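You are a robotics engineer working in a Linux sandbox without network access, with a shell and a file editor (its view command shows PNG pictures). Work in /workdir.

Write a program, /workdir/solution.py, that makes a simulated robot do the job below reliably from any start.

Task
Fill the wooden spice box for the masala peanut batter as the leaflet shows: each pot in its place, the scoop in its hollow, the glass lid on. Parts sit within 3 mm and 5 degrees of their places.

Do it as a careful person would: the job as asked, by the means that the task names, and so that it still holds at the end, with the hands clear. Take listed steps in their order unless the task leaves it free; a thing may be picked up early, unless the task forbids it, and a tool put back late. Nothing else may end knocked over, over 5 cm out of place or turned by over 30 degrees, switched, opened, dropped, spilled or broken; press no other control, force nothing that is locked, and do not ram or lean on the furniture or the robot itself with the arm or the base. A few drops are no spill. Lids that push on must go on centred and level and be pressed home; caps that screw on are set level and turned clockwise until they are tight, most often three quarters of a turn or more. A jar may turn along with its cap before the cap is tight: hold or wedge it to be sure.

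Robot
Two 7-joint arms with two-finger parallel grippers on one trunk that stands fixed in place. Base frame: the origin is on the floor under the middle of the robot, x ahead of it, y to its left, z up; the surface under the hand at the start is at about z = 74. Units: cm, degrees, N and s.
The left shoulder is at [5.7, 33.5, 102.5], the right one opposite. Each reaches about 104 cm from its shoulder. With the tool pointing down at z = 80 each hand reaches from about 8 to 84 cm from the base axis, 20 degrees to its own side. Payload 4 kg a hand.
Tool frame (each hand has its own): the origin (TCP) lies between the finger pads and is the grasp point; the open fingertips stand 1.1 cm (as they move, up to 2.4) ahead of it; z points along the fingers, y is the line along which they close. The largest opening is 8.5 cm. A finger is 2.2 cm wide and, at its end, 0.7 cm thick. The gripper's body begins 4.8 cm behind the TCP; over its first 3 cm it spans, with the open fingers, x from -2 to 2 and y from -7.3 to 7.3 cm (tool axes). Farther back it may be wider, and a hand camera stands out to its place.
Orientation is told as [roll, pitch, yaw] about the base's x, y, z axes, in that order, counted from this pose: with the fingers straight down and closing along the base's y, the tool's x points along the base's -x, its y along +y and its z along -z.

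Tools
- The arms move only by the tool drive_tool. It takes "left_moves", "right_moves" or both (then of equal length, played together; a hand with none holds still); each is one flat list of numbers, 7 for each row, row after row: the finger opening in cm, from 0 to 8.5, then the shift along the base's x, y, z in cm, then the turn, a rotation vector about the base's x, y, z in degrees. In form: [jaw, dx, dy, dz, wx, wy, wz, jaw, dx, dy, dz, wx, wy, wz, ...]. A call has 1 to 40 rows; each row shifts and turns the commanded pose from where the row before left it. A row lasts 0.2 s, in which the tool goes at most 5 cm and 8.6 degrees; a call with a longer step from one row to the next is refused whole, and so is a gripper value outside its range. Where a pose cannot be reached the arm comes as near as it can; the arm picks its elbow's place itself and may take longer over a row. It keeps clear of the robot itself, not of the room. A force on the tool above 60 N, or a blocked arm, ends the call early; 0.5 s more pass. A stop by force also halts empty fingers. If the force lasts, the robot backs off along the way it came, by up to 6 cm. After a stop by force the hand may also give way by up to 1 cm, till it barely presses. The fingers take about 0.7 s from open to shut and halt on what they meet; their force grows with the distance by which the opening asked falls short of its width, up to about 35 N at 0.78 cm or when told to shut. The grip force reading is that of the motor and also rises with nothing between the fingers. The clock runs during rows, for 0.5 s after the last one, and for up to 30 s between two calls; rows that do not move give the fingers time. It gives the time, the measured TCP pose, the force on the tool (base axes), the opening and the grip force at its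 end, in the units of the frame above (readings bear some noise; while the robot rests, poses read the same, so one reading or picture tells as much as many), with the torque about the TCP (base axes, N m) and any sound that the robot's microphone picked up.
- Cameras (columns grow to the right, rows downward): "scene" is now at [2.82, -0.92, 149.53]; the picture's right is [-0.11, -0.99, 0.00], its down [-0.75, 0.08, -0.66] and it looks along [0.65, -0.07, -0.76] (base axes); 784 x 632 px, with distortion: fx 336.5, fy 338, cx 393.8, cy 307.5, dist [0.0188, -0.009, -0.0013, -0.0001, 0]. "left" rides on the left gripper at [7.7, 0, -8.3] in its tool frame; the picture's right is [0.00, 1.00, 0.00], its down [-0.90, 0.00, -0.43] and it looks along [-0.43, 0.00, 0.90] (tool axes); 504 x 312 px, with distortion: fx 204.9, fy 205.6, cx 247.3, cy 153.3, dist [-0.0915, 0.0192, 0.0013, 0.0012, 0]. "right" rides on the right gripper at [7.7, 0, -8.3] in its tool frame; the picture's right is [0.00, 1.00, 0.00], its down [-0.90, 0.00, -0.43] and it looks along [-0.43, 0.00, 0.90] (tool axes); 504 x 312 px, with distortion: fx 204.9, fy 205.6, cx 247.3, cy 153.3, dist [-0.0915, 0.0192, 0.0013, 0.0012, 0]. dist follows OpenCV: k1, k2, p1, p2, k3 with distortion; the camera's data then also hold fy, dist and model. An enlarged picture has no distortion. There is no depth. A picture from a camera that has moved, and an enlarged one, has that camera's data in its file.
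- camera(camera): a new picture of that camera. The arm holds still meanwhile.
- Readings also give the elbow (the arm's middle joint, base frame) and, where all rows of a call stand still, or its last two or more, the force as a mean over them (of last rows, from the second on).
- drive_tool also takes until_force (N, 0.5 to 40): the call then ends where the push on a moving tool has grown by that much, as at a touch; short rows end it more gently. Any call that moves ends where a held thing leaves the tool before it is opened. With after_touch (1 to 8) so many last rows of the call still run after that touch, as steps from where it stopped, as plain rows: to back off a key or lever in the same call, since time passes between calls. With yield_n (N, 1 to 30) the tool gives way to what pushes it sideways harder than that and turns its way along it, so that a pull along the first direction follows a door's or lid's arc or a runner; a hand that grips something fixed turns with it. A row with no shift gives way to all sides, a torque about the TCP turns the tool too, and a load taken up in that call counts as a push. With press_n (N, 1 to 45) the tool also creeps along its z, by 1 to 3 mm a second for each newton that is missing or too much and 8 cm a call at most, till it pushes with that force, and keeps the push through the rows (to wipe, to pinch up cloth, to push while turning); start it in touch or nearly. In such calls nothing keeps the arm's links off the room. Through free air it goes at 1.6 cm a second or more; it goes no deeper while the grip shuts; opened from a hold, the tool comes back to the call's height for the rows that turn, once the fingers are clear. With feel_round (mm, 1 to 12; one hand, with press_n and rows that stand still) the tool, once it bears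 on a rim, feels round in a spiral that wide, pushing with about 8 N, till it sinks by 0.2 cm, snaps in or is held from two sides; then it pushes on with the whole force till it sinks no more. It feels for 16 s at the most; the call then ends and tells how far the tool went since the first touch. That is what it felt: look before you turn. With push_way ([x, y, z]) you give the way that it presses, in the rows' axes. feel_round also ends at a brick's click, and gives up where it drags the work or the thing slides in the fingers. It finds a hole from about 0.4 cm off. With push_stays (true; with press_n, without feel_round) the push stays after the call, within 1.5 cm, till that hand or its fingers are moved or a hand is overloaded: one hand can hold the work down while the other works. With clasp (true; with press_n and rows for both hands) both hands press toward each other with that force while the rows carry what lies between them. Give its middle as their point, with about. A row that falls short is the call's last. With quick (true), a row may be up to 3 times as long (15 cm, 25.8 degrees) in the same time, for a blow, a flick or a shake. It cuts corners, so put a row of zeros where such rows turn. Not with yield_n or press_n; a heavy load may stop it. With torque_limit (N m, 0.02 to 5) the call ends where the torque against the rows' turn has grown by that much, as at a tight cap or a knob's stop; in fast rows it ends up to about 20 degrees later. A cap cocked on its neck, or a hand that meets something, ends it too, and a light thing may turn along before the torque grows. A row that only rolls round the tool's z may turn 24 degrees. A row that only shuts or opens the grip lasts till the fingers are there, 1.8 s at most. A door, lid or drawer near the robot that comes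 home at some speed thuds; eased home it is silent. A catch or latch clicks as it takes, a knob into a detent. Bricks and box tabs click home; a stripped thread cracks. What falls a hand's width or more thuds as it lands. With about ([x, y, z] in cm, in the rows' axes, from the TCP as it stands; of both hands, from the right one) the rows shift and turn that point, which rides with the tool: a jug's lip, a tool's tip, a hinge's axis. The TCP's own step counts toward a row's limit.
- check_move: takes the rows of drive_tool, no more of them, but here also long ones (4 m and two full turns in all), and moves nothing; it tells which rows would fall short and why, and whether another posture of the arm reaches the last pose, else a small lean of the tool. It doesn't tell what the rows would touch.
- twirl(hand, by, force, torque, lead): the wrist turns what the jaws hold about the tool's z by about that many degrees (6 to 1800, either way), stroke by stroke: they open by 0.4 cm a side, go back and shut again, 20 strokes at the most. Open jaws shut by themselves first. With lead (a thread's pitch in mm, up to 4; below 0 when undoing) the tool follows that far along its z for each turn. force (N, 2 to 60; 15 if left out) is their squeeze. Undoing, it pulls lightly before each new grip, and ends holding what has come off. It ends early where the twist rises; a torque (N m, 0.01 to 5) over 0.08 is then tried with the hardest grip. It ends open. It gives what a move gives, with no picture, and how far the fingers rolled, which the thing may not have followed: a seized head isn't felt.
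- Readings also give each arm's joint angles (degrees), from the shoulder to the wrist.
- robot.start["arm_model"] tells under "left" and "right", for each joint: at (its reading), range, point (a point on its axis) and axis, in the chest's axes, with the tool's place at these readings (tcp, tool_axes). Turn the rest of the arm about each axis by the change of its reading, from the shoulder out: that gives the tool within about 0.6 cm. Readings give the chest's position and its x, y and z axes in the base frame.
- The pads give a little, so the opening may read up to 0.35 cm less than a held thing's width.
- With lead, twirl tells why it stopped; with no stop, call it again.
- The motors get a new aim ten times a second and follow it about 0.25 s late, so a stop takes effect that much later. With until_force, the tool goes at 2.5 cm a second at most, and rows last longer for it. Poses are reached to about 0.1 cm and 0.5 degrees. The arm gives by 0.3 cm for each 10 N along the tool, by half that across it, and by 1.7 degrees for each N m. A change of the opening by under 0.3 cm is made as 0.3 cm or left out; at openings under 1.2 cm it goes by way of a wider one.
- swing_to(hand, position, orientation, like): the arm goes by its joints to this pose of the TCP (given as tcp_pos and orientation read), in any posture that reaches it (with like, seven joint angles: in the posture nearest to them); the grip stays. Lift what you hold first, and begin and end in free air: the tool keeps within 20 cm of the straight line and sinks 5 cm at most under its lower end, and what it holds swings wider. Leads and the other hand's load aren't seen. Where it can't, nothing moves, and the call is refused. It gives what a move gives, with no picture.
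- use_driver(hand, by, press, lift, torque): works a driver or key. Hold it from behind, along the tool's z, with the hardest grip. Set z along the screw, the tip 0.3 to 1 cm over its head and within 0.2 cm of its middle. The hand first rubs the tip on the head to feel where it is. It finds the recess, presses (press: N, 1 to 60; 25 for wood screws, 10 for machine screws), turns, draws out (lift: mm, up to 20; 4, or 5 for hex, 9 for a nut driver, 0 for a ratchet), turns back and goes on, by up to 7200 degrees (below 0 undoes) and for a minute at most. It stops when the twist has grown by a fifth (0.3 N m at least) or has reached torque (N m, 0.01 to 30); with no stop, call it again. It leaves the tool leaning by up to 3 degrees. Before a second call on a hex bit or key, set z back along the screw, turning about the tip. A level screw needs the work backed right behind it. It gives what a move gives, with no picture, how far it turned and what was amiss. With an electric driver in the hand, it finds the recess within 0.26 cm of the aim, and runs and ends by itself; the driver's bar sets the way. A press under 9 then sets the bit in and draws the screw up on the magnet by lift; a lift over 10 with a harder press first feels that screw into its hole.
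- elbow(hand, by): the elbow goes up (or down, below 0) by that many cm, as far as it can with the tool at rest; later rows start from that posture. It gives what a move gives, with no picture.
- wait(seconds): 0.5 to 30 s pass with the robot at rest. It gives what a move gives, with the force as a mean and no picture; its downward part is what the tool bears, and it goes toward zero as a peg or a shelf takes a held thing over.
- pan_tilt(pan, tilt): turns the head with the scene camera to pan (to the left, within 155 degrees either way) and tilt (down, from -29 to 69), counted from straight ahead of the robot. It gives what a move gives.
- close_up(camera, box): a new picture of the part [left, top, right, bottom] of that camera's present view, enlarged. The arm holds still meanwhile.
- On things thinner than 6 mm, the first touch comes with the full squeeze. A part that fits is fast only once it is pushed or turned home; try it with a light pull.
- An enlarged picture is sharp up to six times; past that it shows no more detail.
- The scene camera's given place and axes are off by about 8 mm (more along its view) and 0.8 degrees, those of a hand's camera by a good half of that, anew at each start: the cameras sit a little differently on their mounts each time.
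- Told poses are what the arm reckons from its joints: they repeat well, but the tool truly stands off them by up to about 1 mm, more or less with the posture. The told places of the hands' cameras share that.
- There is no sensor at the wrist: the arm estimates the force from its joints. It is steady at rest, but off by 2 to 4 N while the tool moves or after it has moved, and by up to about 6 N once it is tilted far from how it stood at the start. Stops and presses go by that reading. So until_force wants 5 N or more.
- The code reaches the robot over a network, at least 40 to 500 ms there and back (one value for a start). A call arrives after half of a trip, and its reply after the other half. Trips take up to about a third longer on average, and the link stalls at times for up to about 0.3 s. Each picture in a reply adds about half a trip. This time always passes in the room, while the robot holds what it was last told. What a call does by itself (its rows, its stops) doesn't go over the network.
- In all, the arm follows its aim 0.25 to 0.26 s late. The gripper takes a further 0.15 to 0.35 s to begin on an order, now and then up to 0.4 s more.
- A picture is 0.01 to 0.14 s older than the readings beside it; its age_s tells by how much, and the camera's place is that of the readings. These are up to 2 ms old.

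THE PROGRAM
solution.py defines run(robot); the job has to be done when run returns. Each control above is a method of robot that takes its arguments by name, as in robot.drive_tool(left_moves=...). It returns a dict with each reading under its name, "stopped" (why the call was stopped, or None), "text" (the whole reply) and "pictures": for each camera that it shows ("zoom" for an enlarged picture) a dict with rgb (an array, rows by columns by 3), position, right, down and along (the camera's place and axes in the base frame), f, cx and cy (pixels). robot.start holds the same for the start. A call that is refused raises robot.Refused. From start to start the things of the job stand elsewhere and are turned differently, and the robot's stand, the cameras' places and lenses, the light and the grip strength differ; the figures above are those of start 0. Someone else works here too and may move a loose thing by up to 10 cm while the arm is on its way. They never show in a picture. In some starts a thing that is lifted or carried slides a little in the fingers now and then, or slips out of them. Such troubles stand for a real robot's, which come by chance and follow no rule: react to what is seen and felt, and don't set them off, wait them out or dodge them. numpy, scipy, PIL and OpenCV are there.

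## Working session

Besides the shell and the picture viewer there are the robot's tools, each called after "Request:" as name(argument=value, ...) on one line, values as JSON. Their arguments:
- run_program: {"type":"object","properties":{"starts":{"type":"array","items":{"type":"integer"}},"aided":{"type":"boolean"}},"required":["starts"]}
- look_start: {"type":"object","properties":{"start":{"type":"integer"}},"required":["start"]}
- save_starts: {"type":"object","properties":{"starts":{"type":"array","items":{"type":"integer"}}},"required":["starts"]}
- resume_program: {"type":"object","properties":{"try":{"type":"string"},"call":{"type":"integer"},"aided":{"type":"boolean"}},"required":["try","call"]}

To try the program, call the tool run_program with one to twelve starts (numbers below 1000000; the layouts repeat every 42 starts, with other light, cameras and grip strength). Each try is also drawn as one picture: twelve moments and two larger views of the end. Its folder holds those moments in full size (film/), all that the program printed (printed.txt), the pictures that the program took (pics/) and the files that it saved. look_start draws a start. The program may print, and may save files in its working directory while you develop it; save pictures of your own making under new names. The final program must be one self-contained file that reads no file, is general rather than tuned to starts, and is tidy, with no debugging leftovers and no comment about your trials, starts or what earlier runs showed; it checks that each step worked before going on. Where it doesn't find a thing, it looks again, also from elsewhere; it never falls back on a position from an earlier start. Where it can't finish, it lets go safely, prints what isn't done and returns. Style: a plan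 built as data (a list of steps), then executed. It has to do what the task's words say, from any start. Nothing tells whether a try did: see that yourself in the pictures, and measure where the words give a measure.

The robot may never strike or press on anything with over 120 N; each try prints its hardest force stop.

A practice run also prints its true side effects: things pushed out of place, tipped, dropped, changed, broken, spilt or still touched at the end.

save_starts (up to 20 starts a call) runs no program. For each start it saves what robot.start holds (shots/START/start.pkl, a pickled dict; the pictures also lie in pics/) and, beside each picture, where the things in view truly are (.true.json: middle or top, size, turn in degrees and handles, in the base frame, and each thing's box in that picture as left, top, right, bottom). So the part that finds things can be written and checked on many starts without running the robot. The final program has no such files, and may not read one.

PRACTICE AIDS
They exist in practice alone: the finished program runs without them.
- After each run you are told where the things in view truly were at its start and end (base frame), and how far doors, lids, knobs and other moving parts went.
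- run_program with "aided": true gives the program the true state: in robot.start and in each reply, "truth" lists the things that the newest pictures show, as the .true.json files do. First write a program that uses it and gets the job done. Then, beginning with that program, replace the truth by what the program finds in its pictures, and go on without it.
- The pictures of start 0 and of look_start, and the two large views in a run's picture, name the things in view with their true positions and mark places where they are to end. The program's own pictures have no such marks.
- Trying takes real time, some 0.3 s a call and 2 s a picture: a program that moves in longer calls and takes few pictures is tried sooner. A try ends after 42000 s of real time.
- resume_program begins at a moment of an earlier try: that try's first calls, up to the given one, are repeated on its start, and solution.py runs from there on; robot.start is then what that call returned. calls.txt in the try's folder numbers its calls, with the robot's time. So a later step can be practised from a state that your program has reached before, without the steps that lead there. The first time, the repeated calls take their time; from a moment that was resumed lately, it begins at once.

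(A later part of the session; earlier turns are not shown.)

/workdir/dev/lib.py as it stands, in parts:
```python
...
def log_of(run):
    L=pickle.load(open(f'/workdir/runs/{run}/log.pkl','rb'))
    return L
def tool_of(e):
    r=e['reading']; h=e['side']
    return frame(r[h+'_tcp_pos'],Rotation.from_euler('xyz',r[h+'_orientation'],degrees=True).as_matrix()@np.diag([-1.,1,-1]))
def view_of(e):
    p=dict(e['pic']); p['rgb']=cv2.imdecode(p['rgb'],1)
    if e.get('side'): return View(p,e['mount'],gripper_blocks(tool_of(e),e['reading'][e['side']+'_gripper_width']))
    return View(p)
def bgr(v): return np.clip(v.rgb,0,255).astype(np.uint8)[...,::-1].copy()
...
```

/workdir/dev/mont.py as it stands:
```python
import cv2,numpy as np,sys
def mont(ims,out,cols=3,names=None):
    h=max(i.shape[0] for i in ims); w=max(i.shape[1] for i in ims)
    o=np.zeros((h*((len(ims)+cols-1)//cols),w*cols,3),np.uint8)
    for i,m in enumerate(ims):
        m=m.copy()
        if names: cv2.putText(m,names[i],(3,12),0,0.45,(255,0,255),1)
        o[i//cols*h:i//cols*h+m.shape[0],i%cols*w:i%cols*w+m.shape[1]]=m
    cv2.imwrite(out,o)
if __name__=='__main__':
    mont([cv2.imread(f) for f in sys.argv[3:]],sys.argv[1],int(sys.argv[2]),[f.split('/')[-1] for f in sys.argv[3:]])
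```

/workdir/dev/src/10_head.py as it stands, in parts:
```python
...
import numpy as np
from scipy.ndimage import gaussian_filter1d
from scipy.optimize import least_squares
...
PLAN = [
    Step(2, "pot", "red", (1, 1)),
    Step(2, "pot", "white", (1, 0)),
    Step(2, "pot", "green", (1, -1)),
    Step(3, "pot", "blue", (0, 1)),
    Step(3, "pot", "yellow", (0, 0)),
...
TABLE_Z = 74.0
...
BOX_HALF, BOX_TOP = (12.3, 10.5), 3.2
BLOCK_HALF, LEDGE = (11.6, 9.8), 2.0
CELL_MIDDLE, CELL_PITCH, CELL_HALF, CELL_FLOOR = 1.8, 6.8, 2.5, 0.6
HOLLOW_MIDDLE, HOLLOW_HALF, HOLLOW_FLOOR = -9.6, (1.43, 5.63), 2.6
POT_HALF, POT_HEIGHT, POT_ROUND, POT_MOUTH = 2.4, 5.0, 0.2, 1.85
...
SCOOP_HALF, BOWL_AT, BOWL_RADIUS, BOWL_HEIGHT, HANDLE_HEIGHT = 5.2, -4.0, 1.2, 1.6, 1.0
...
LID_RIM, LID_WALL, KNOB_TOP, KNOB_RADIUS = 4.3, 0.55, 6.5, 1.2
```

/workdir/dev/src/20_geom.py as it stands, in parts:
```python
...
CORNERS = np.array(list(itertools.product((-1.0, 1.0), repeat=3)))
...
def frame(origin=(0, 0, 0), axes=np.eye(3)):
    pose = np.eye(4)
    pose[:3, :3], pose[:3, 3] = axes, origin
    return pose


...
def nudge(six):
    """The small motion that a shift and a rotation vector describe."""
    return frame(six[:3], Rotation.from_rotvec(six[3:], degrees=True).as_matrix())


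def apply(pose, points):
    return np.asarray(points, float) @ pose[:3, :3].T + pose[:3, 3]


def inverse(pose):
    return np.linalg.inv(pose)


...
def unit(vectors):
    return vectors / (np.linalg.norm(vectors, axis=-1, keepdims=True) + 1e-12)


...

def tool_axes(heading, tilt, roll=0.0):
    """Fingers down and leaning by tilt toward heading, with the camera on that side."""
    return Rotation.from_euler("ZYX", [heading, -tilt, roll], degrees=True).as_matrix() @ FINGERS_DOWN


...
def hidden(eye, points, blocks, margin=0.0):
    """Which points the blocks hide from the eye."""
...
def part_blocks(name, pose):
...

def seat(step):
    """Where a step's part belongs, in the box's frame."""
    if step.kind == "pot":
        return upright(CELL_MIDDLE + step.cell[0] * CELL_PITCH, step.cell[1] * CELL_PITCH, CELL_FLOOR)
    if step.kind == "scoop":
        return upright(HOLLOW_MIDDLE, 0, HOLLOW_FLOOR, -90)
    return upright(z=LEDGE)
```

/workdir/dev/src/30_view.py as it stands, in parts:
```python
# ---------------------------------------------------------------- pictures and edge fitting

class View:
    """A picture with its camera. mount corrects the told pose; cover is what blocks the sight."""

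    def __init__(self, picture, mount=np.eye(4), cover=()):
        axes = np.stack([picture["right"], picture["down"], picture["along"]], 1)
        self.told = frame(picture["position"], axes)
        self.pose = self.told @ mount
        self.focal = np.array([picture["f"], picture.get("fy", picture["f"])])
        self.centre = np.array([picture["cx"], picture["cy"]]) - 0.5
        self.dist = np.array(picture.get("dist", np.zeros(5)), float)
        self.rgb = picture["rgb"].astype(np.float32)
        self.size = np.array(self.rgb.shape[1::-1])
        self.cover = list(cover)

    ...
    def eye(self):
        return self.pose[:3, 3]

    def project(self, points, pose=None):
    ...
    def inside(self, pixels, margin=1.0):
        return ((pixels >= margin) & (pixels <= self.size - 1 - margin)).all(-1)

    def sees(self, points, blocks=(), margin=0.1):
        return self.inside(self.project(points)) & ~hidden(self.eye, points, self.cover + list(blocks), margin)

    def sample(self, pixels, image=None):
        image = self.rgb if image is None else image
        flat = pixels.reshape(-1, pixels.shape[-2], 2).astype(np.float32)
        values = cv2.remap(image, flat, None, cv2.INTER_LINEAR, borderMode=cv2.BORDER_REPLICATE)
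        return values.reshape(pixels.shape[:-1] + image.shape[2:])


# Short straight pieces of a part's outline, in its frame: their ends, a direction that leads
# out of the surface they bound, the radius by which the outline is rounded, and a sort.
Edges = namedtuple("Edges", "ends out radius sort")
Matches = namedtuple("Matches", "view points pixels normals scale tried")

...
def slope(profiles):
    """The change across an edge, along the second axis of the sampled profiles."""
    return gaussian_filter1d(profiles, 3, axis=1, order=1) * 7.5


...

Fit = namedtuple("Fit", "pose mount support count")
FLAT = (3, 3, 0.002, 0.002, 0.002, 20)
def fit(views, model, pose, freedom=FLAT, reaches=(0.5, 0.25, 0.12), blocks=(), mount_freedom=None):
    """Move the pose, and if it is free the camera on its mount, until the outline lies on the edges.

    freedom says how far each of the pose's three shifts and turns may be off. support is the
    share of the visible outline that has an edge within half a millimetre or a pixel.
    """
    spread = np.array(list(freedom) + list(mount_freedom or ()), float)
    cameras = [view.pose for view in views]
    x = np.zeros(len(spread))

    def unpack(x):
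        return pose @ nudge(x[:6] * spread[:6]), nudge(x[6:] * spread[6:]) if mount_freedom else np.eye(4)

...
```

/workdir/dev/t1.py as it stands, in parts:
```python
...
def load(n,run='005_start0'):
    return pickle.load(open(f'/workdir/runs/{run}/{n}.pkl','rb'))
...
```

View /workdir/pics/a.png

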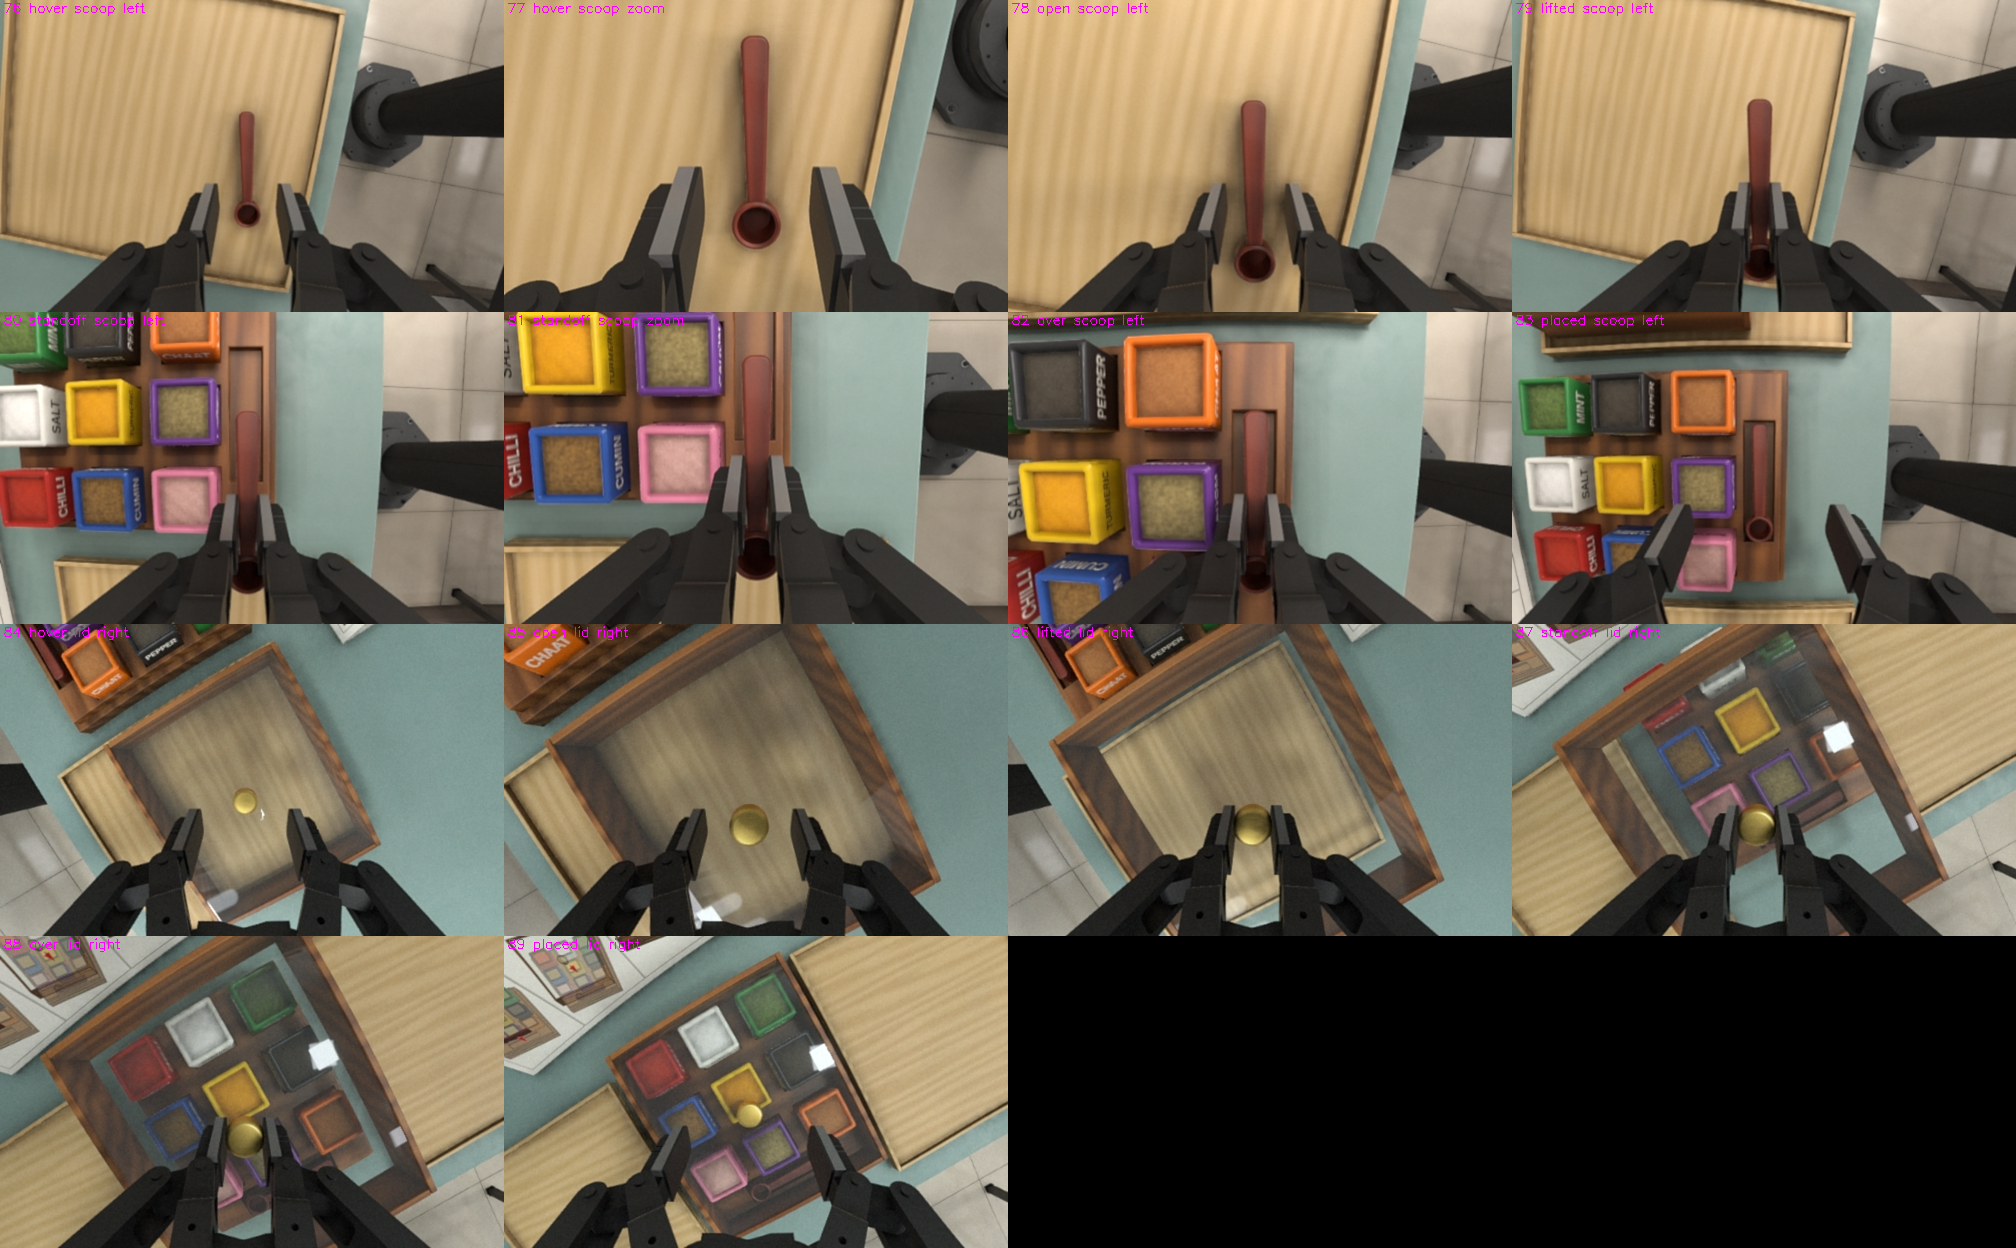

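```bash
cd /workdir/dev; cp -r src src_v1; cat > src/25_colour.py <<'E'
# ---------------------------------------------------------------- colours

# Pictures are balanced so that the table has this colour.
TABLE_RGB = np.array([112.0, 130.0, 125.0])
# Hue, saturation, their spreads on the colour disc, then brightness and its spread as a log.
TONES = {
    "table": (163, 0.15, 0.035, 0.05, 0.48, 0.4),
    "tray": (36, 0.41, 0.025, 0.06, 0.60, 0.4),
    "wood": (24, 0.55, 0.03, 0.08, 0.42, 0.55),
    "brass": (44, 0.56, 0.03, 0.06, 0.70, 0.4),
    "scoop": (9, 0.58, 0.035, 0.08, 0.34, 0.4),
    "red": (3, 0.77, 0.04, 0.08, 0.52, 0.4),
    "white": (40, 0.06, 0.035, 0.07, 0.72, 0.3),
    "green": (122, 0.52, 0.12, 0.13, 0.38, 0.5),
    "blue": (223, 0.60, 0.07, 0.17, 0.45, 0.5),
    "yellow": (46, 0.83, 0.05, 0.10, 0.68, 0.45),
    "black": (30, 0.08, 0.05, 0.13, 0.18, 0.35),
    "pink": (342, 0.40, 0.06, 0.07, 0.64, 0.45),
    "purple": (277, 0.50, 0.09, 0.14, 0.38, 0.5),
    "orange": (23, 0.83, 0.04, 0.08, 0.66, 0.35),
}


def tone_tables():
    """For each tone, how likely each of 64 x 64 x 64 colours is to be that one."""
    levels = (np.arange(64, dtype=np.float32) + 0.5) / 64
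    cube = np.stack(np.meshgrid(levels, levels, levels, indexing="ij"), -1).reshape(1, -1, 3)
    hue, saturation, value = cv2.cvtColor(cube, cv2.COLOR_RGB2HSV)[0].T
    grain = (0.004 / value) ** 2
    odds = {}
    for name, (its_hue, its_saturation, across, along, its_value, spread) in TONES.items():
        turn = np.radians(hue - its_hue)
        across, along = across ** 2 + grain, along ** 2 + grain
        far = ((saturation * np.sin(turn)) ** 2 / across + (saturation * np.cos(turn) - its_saturation) ** 2 / along
               + (np.log(value / its_value) / spread) ** 2)
        odds[name] = np.exp(-0.5 * far) / np.sqrt(across * along) / spread
    total = sum(odds.values()) + 0.3
    return {name: (share / total).astype(np.float32).reshape(64, 64, 64) for name, share in odds.items()}


TONE_TABLES = tone_tables()


def likeness(colours, tone):
    index = np.clip(colours / 4, 0, 63).astype(int)
    return TONE_TABLES[tone][index[..., 0], index[..., 1], index[..., 2]]


E
python - <<'E'
import re
p='src/30_view.py'; s=open(p).read()
s=s[:s.index('# Short straight pieces')]
s=s.replace('''    """A picture with its camera. mount corrects the told pose; cover is what blocks the sight."""

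    def __init__(self, picture, mount=np.eye(4), cover=()):''','''    """A picture with its camera. mount corrects the told pose, gain the colours; cover blocks the sight."""

    def __init__(self, picture, mount=np.eye(4), gain=1.0, cover=()):''')
s=s.replace('picture["rgb"].astype(np.float32)','(picture["rgb"] * gain).astype(np.float32)')
s=s.replace('# ---------------------------------------------------------------- pictures and edge fitting','# ---------------------------------------------------------------- pictures')
s+='''def white_balance(picture):
    """The gain that gives the table in this picture its usual colour."""
    view = View(picture)
    pixels = view.project(grid((48, 100), (-70, 70), 0.7, TABLE_Z))
    colours = view.sample(pixels[view.inside(pixels)][None])[0] + 1
    red, blue = np.log(colours[:, [0, 2]] / colours[:, [1]]).T
    table = (red < -0.02) & (red > -0.4) & (blue > -0.2) & (blue < 0.12) & (colours[:, 1] > 70)
    return TABLE_RGB / np.median(colours[table], 0) if table.sum() > 100 else np.ones(3)


'''
open(p,'w').write(s)
p='src/20_geom.py'; s=open(p).read()
s=s.replace('''def tool_axes(''','''def grid(xs, ys, step, z):
    """Points on a level rectangle, as rows by columns by 3."""
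    x, y = np.meshgrid(np.arange(xs[0], xs[1] + step / 2, step), np.arange(ys[0], ys[1] + step / 2, step))
    return np.stack([x, y, np.full(x.shape, z)], -1)


def tool_axes(''')
open(p,'w').write(s)
E
cat > src/40_models.py <<'E'
# ---------------------------------------------------------------- the parts' outlines

# An outline is a function of the eye's place that gives short straight pieces, all in the part's
# frame: their ends, the way out of the surface they bound, and that surface's tone or "rim".
Edges = namedtuple("Edges", "ends out sort")
# A convex body: the hull of the points, rounded off by the radius.
Body = namedtuple("Body", "points radius tone")


def pieces(start, end, out, sort, length=1.0, trim=0.15):
    span = np.linalg.norm(end - start)
    trim = min(trim / span, 0.1)
    cuts = np.linspace(trim, 1 - trim, max(1, round(span / length)) + 1)[:, None] * (end - start) + start
    return [(ends, out, sort) for ends in zip(cuts, cuts[1:])]


def rectangle(middle, half, z, way, sort, length):
    """The four sides of a level rectangle; way is 1 if they face outward and -1 if inward."""
    listed = []
    for sx, sy in ((1, 0), (0, 1), (-1, 0), (0, -1)):
        centre = np.array([middle[0] + sx * half[0], middle[1] + sy * half[1], z])
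        along = np.array([-sy * half[0], sx * half[1], 0])
        listed += pieces(centre - along, centre + along, way * np.array([sx, sy, 0.0]), sort, length, 0.25)
    return listed


def edges_of(listed):
    return Edges(*(np.array(column) for column in zip(*listed)))


def some(edges, keep):
    return Edges(*(column[keep] for column in edges))


def joined(*several):
    return Edges(*(np.concatenate(columns) for columns in zip(*several)))


def silhouette(bodies, eye, length=1.0):
    """The outline that several convex bodies have together."""
    def flat(points):
        return (100 * (points[..., :2] - eye[:2]) / np.maximum(eye[2] - points[..., 2:], 0.5)).astype(np.float32)

    rings = [body.points[cv2.convexHull(flat(body.points), returnPoints=False)[:, 0]] for body in bodies]
    listed = []
    for body, ring in zip(bodies, rings):
        others = [flat(other) for other in rings if other is not ring]
        for start, end in zip(ring, np.roll(ring, -1, 0)):
            out = unit(np.cross(end - start, start - eye))
            out *= np.sign(out @ (start - body.points.mean(0)))
            if np.linalg.norm(np.cross(end - start, unit(start - eye))) < 0.3:
                continue
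            for piece in pieces(start + body.radius * out, end + body.radius * out, out, body.tone, length):
                beside = flat(np.mean(piece[0], 0)).tolist()
                if all(cv2.pointPolygonTest(other, beside, False) < 0 for other in others):
                    listed.append(piece)
    return edges_of(listed)


def cuboid(half, low, high, radius, tone):
    return Body(CORNERS * (np.array([*half, (high - low) / 2]) - radius) + (0, 0, (low + high) / 2), radius, tone)


def cylinder(x, outer, low, high, radius, tone):
    turns = np.radians(np.arange(0, 360, 22.5))
    return Body(np.array([(x + (outer - radius) * np.cos(turn), (outer - radius) * np.sin(turn), z)
                          for turn in turns for z in (low + radius, high - radius)]), radius, tone)


BOX_RIMS = edges_of(rectangle((HOLLOW_MIDDLE, 0), HOLLOW_HALF, BOX_TOP, -1, "rim", 2.0) + [
    piece for row, column in itertools.product((-1, 0, 1), repeat=2) for piece in rectangle(
        (CELL_MIDDLE + row * CELL_PITCH, column * CELL_PITCH), (CELL_HALF, CELL_HALF), BOX_TOP, -1, "rim", 2.5)])
BOX_BODY = Body(np.vstack([cuboid(BOX_HALF, 0, LEDGE, 0, "wood").points,
                           cuboid(BLOCK_HALF, LEDGE, BOX_TOP, 0, "wood").points]), 0.0, "wood")
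SCOOP_BODIES = [cylinder(BOWL_AT, BOWL_RADIUS, 0, BOWL_HEIGHT, 0.1, "scoop"),
                Body(np.array([(x, side * half, z) for x, half in ((-3.2, 0.2), (SCOOP_HALF - 0.3, 0.43))
                               for side in (-1, 1) for z in (0.3, HANDLE_HEIGHT - 0.3)]), 0.3, "scoop")]
LID_FOOT = edges_of(rectangle((0, 0), np.array(BOX_HALF) - LID_WALL, 0.0, -1, "wood", 2.5))


def box_outline(eye):
    return joined(BOX_RIMS, silhouette([BOX_BODY], eye, 3.0))


def lid_outline(eye):
    """Its outer edges, its knob, and through the glass the lower edges of the far walls."""
    middle = LID_FOOT.ends.mean(1)
    through = middle + (eye - middle) * LID_RIM / eye[2]
    open_to_view = (np.abs(through[:, :2]) < np.array(BOX_HALF) - LID_WALL - 0.3).all(1)
    return joined(silhouette([cuboid(BOX_HALF, 0, LID_RIM, 0, "wood")], eye, 2.5), some(LID_FOOT, open_to_view),
                  silhouette([cylinder(0, KNOB_RADIUS, KNOB_TOP - 1.2, KNOB_TOP, 0.25, "brass")], eye))


def outline_of(name):
    if name in ("box", "lid"):
        return box_outline if name == "box" else lid_outline
    bodies = SCOOP_BODIES if name == "scoop" else [cuboid((POT_HALF, POT_HALF), 0, POT_HEIGHT, POT_ROUND, name)]
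    return lambda eye: silhouette(bodies, eye)


def assembly(parts):
    """The outline of several parts, given by name with their poses in one frame."""
    def outline(eye):
        found = []
        for name, pose in parts.items():
            ends, out, sort = outline_of(name)(apply(inverse(pose), eye))
            edges = Edges(apply(pose, ends), out @ pose[:3, :3].T, sort)
            found.append(some(edges, ~hidden(eye, edges.ends.mean(1), blocks_of(parts, but=name), 0.1)))
        return joined(*found)
    return outline


E
cat > src/45_fit.py <<'E'
# ---------------------------------------------------------------- fitting an outline to edges

Matches = namedtuple("Matches", "view points pixels normals scale tried")
Fit = namedtuple("Fit", "pose mount support count")
# How far a part's three shifts and three turns may be off.
FLAT = (3, 3, 0.002, 0.002, 0.002, 20)
LEVEL = (3, 3, 0.6, 0.002, 0.002, 20)
LOOSE = (1, 1, 1, 5, 5, 10)


def slope(profiles):
    """The change across an edge, along the second axis of the sampled profiles."""
    return gaussian_filter1d(profiles, 3, axis=1, order=1) * 7.5


def edge_strength(colours, sort):
    """How much each place on the profiles looks like an edge of that sort; 1 is the least that counts."""
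    logs = np.log(colours + 20)
    if sort == "rim":
        return -slope(logs[..., 0]) / 0.05 * ((colours[..., 0] > 1.08 * colours[..., 1]).all(1))[:, None]
    change = slope(logs)
    shade = change.mean(2)
    contrast = np.hypot(np.linalg.norm(change - shade[..., None], axis=2), SHADE * shade)
    alike = likeness(colours, sort)
    inner = maximum_filter1d(alike, 9, axis=1, origin=4, mode="nearest")
    outer = minimum_filter1d(alike, 9, axis=1, origin=-4, mode="nearest")
    return contrast / 0.03 * np.clip(gaussian_filter1d(inner - outer, 1, axis=1) * 2, 0, 1)

SHADE=0.4

def match_edges(view, pose, outline, reach, blocks=()):
    """Look across each visible piece of the outline for its edge in the picture."""
    edges = outline(apply(inverse(pose), view.eye))
    ends = apply(pose, edges.ends)
    middle = ends.mean(1)
    keep = view.sees(ends[:, 0], blocks) & view.sees(ends[:, 1], blocks) & view.sees(middle, blocks)
    if not keep.any():
        return Matches(view, *(np.zeros((0, n)) for n in (3, 2, 2)), np.zeros(0), 0)
    edges, ends, middle = some(edges, keep), ends[keep], middle[keep]
    pixels, centre, scale = view.project(ends), view.project(middle), view.scale(middle)
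    normal = unit(pixels[:, 1] - pixels[:, 0])[:, ::-1] * (1, -1)
    outward = view.project(middle + 0.1 * edges.out @ pose[:3, :3].T) - centre
    normal *= np.where((normal * outward).sum(1) < 0, -1, 1)[:, None]
    step = max(0.8 / np.median(scale), reach / 10, 0.03) / 3
    count = int(np.ceil(reach / step)) + 8
    offsets = np.arange(-count, count + 1) * step
    line = pixels[:, :1] + np.linspace(0, 1, 10)[:, None] * (pixels[:, 1:] - pixels[:, :1])
    across = (offsets * scale[:, None])[..., None] * normal[:, None]
    colours = view.sample(line[:, :, None] + across[:, None]).mean(1)
    strength = np.zeros(colours.shape[:2])
    for sort in set(edges.sort):
        strength[edges.sort == sort] = edge_strength(colours[edges.sort == sort], sort)
    peak = (strength[:, 1:-1] > strength[:, :-2]) & (strength[:, 1:-1] >= strength[:, 2:]) & (strength[:, 1:-1] > 1)
    near = np.exp(-0.5 * (offsets[1:-1] / reach) ** 2) * (np.abs(offsets[1:-1]) <= reach)
    merit = strength[:, 1:-1] * peak * near
    rows, best = np.arange(len(merit)), merit.argmax(1) + 1
    before, at, after = (strength[rows, best + k] for k in (-1, 0, 1))
    shift = offsets[best] + step * np.clip(0.5 * (after - before) / (2 * at - before - after + 1e-9), -0.5, 0.5)
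    found = merit.max(1) > 0
    return Matches(view, edges.ends.mean(1)[found], (centre + (shift * scale)[:, None] * normal)[found],
                   normal[found], scale[found], len(found))


def misfit(matches, pose, camera=None):
    seen = matches.view.project(apply(pose, matches.points), camera)
    return ((seen - matches.pixels) * matches.normals).sum(1) / matches.scale


def fit(views, outline, pose, freedom=FLAT, reaches=(0.5, 0.25, 0.12), blocks=(), mount_freedom=()):
    """Move the pose, and if it is free the camera on its mount, until the outline lies on the edges.

    support is the share of the visible outline that has an edge within 0.6 mm or a pixel.
    """
    spread = np.array([*freedom, *mount_freedom], float)
    cameras = [view.pose for view in views]
    x = np.zeros(len(spread))

    def unpack(x):
        return pose @ nudge(x[:6] * spread[:6]), nudge(x[6:] * spread[6:]) if mount_freedom else np.eye(4)

    def errors(x):
        moved, mount = unpack(x)
        return np.concatenate([misfit(m, moved, camera @ mount) for m, camera in zip(matches, cameras)])

    def residuals(x):
        error = errors(x) / (reach / 3)
        return np.concatenate([np.sign(error) * np.sqrt(np.log1p(error ** 2)), x])

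    for reach in reaches:
        matches = [match_edges(view, unpack(x)[0], outline, reach, blocks) for view in views]
        x = least_squares(residuals, x, method="lm", max_nfev=200).x
        for view, camera in zip(views, cameras):
            view.pose = camera @ unpack(x)[1]
    close = np.abs(errors(x)) < np.maximum(0.06, 1 / np.concatenate([m.scale for m in matches]))
    return Fit(*unpack(x), close.sum() / max(1, sum(m.tried for m in matches)), int(close.sum()))


E
python - <<'E'
p='src/20_geom.py'; s=open(p).read()
s=s.replace('''def seat(step):''','''def blocks_of(parts, but=None):
    return [one for name, pose in parts.items() if name != but for one in part_blocks(name, pose)]


def seat(step):''')
open(p,'w').write(s)
p='src/10_head.py'; s=open(p).read()
s=s.replace('import gaussian_filter1d','import gaussian_filter1d, maximum_filter1d, minimum_filter1d')
open(p,'w').write(s)
p='lib.py'; s=open(p).read()
s=s.replace('''    L=pickle.load(open(f'/workdir/runs/{run}/log.pkl','rb'))
''','''    L=pickle.load(open(f'/workdir/runs/{run}/log.pkl','rb'))
    G={}
    for e in L:
        if e['cam'] not in G and e['cam']!='zoom':
            p=dict(e['pic']); p['rgb']=cv2.imdecode(p['rgb'],1); G[e['cam']]=white_balance(p)
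        e['gain']=G[e.get('side') or ('scene' if e['cam']=='zoom' else e['cam'])]
''')
s=s.replace("View(p,e['mount'],gripper","View(p,e['mount'],e['gain'],gripper").replace("return View(p)","return View(p,gain=e['gain'])")
s+='''
def draw_outline(img,view,outline,pose,col=(0,255,0),k=1):
    E=outline(apply(inverse(pose),view.eye))
    for a in E.ends:
        uv=(view.project(apply(pose,a))+.5)*k-.5
        cv2.polylines(img,[(uv*16).round().astype(np.int32)],False,col,1,cv2.LINE_AA,4)
def draw_matches(img,m,col=(255,0,255),k=1):
    for p in m.pixels: cv2.circle(img,tuple((((p+.5)*k-.5)*16).round().astype(int).tolist()),24,col,-1,cv2.LINE_AA,4)
def six(p): return np.concatenate([p[:3,3],Rotation.from_matrix(p[:3,:3]).as_rotvec(degrees=True)])
RUNS=['006_start8']+[f'007_start{s}' for s in (0,1,3,4,9,10)]
POTS=[s.name for s in PLAN[:9]]
np.set_printoptions(linewidth=200,suppress=True,precision=2)
'''
open(p,'w').write(s)
E
cat > f1.py <<'E'
from lib import *
import time
L=log_of(sys.argv[1]); ims=[];names=[]
for i,e in enumerate(L):
    n=e.get('name')
    if n and e['tag'] in('lifted','standoff','over'):
        v=view_of(e); tool=tool_of(e); p=tool@inverse(e['hold']); t=time.time()
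        f=fit([v],outline_of(n),p,LOOSE,(.5,.25,.12))
        print(i,n,e['tag'],e['cam'],six(inverse(p)@f.pose),round(f.support,2),f.count,round(time.time()-t,2))
        if e['cam']=='zoom' or n=='lid':
            im=bgr(v); draw_outline(im,v,outline_of(n),f.pose); draw_matches(im,match_edges(v,f.pose,outline_of(n),.25)); ims.append(im); names.append(n)
mont(ims,'/workdir/pics/a.png',4,names)
E
python f1.py 007_start0
```

```text
15 red lifted left [ 0.04 -0.02 -0.16 -7.53  0.06 -1.73] 0.88 7 0.02
16 red standoff left [-0.02 -0.   -0.03 -0.31 -0.05  0.18] 1.0 8 0.01
17 red standoff zoom [ 0.03 -0.2   0.06 -0.99 -0.7   0.29] 1.0 13 0.02
18 red over left [ 0.07 -0.14  0.08 -0.52 -1.28 -0.1 ] 1.0 10 0.01
22 white lifted right [ 0.23  0.35  0.32  1.33 -1.71 -0.29] 0.87 20 0.02
23 white standoff right [-0.01 -0.03  0.32  0.17  0.31 -0.41] 1.0 10 0.01
24 white standoff zoom [-0.03 -0.03  0.21  0.22  0.39 -0.28] 1.0 10 0.01
25 white over right [ 0.02  0.01  0.32  0.28  0.58 -0.42] 1.0 10 0.01
29 green lifted right [-0.06 -0.05 -0.14 -1.46  0.14  0.35] 1.0 18 0.02
30 green standoff right [-0.09 -0.01 -0.04  0.65  1.21 -0.61] 1.0 18 0.02
31 green standoff zoom [-0.05 -0.05  0.06 -0.41  0.23 -0.73] 0.84 16 0.02
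32 green over right [-0.08  0.06 -0.02  1.7  -0.23 -0.25] 1.0 18 0.02
36 blue lifted left [-0.1   0.01 -0.01  0.38 -0.14  0.79] 1.0 18 0.02
37 blue standoff left [-0.04  0.03 -0.03  2.15  0.14 -0.83] 1.0 18 0.02
38 blue standoff zoom [-0.2  -0.08  0.16  0.61  3.21 -0.4 ] 0.85 17 0.02
39 blue over left [-0.28 -0.19  0.24 -0.24  4.24 -0.04] 0.9 18 0.02
43 yellow lifted right [ 0.45 -0.2  -0.26 -3.52 -5.4  -1.47] 0.78 14 0.02
44 yellow standoff right [-0.08  0.25 -0.18  2.48  4.36  0.85] 0.78 14 0.03
45 yellow standoff zoom [ 0.04  0.   -0.11 -0.51  1.85 -0.34] 1.0 18 0.02
46 yellow over right [-0.08 -0.07  0.02  0.68  2.43 -2.31] 0.77 17 0.02
50 black lifted left [ 0.   -0.04  0.03  0.08 -0.01  0.25] 1.0 8 0.01
51 black standoff left [-0.   -0.06 -0.54  0.13  0.58  0.11] 1.0 8 0.01
52 black standoff zoom [-0.   -0.05 -0.45  0.1   0.45  0.01] 1.0 8 0.01
53 black over left [-0.   -0.06 -0.53  0.13  1.11 -0.07] 1.0 8 0.01
57 pink lifted left [ 0.01  0.05  0.04 -0.29 -0.67  0.63] 0.95 21 0.02
58 pink standoff left [ 0.04 -0.    0.02 -0.52 -0.82 -0.38] 1.0 18 0.02
59 pink standoff zoom [-0.01  0.04  0.05 -0.11 -0.61 -0.65] 0.94 17 0.02
60 pink over left [-0.01  0.02  0.12 -0.05 -0.49 -0.32] 1.0 19 0.02
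64 purple lifted right [ 0.35 -0.49 -0.26 -5.   -4.83  2.26] 0.77 17 0.03
65 purple standoff right [ 0.02  0.01  0.16 -1.02 -0.55  0.62] 1.0 20 0.02
66 purple standoff zoom [-0.   -0.09  0.1  -2.55 -0.13  0.33] 0.95 19 0.03
67 purple over right [ 0.02 -0.36  0.08 -7.21  0.57  0.66] 0.7 14 0.04
71 orange lifted left [ 0.05 -0.13  0.03 -0.15 -0.03  0.38] 1.0 13 0.02
72 orange standoff left [-0.09 -0.09  0.08  0.29 -0.57  0.05] 1.0 18 0.02
73 orange standoff zoom [-0.05 -0.05  0.16  0.83 -1.02  0.01] 1.0 22 0.02
74 orange over left [-0.08 -0.   -0.16 -1.76 -0.32  0.17] 1.0 8 0.02
79 scoop lifted left [ 0.14 -0.17  0.05 -0.59  5.5   0.45] 1.0 15 0.02
80 scoop standoff left [ 0.08 -0.15  0.48  0.11 -4.57 -0.18] 0.93 14 0.02
81 scoop standoff zoom [ 0.08 -0.15  0.31  0.05 -0.83  0.14] 0.93 13 0.02
82 scoop over left [ 0.22 -0.14  0.21  0.03  0.84  0.29] 1.0 14 0.04
86 lid lifted right [ 0.02  0.04  0.02  0.34 -0.35  0.24] 0.67 34 0.03
87 lid standoff right [-0.08 -0.06 -0.09 -0.43 -0.34  0.69] 0.69 35 0.03
88 lid over right [-0.07 -0.05 -0.08 -0.48 -0.55  0.65] 0.7 35 0.03
```

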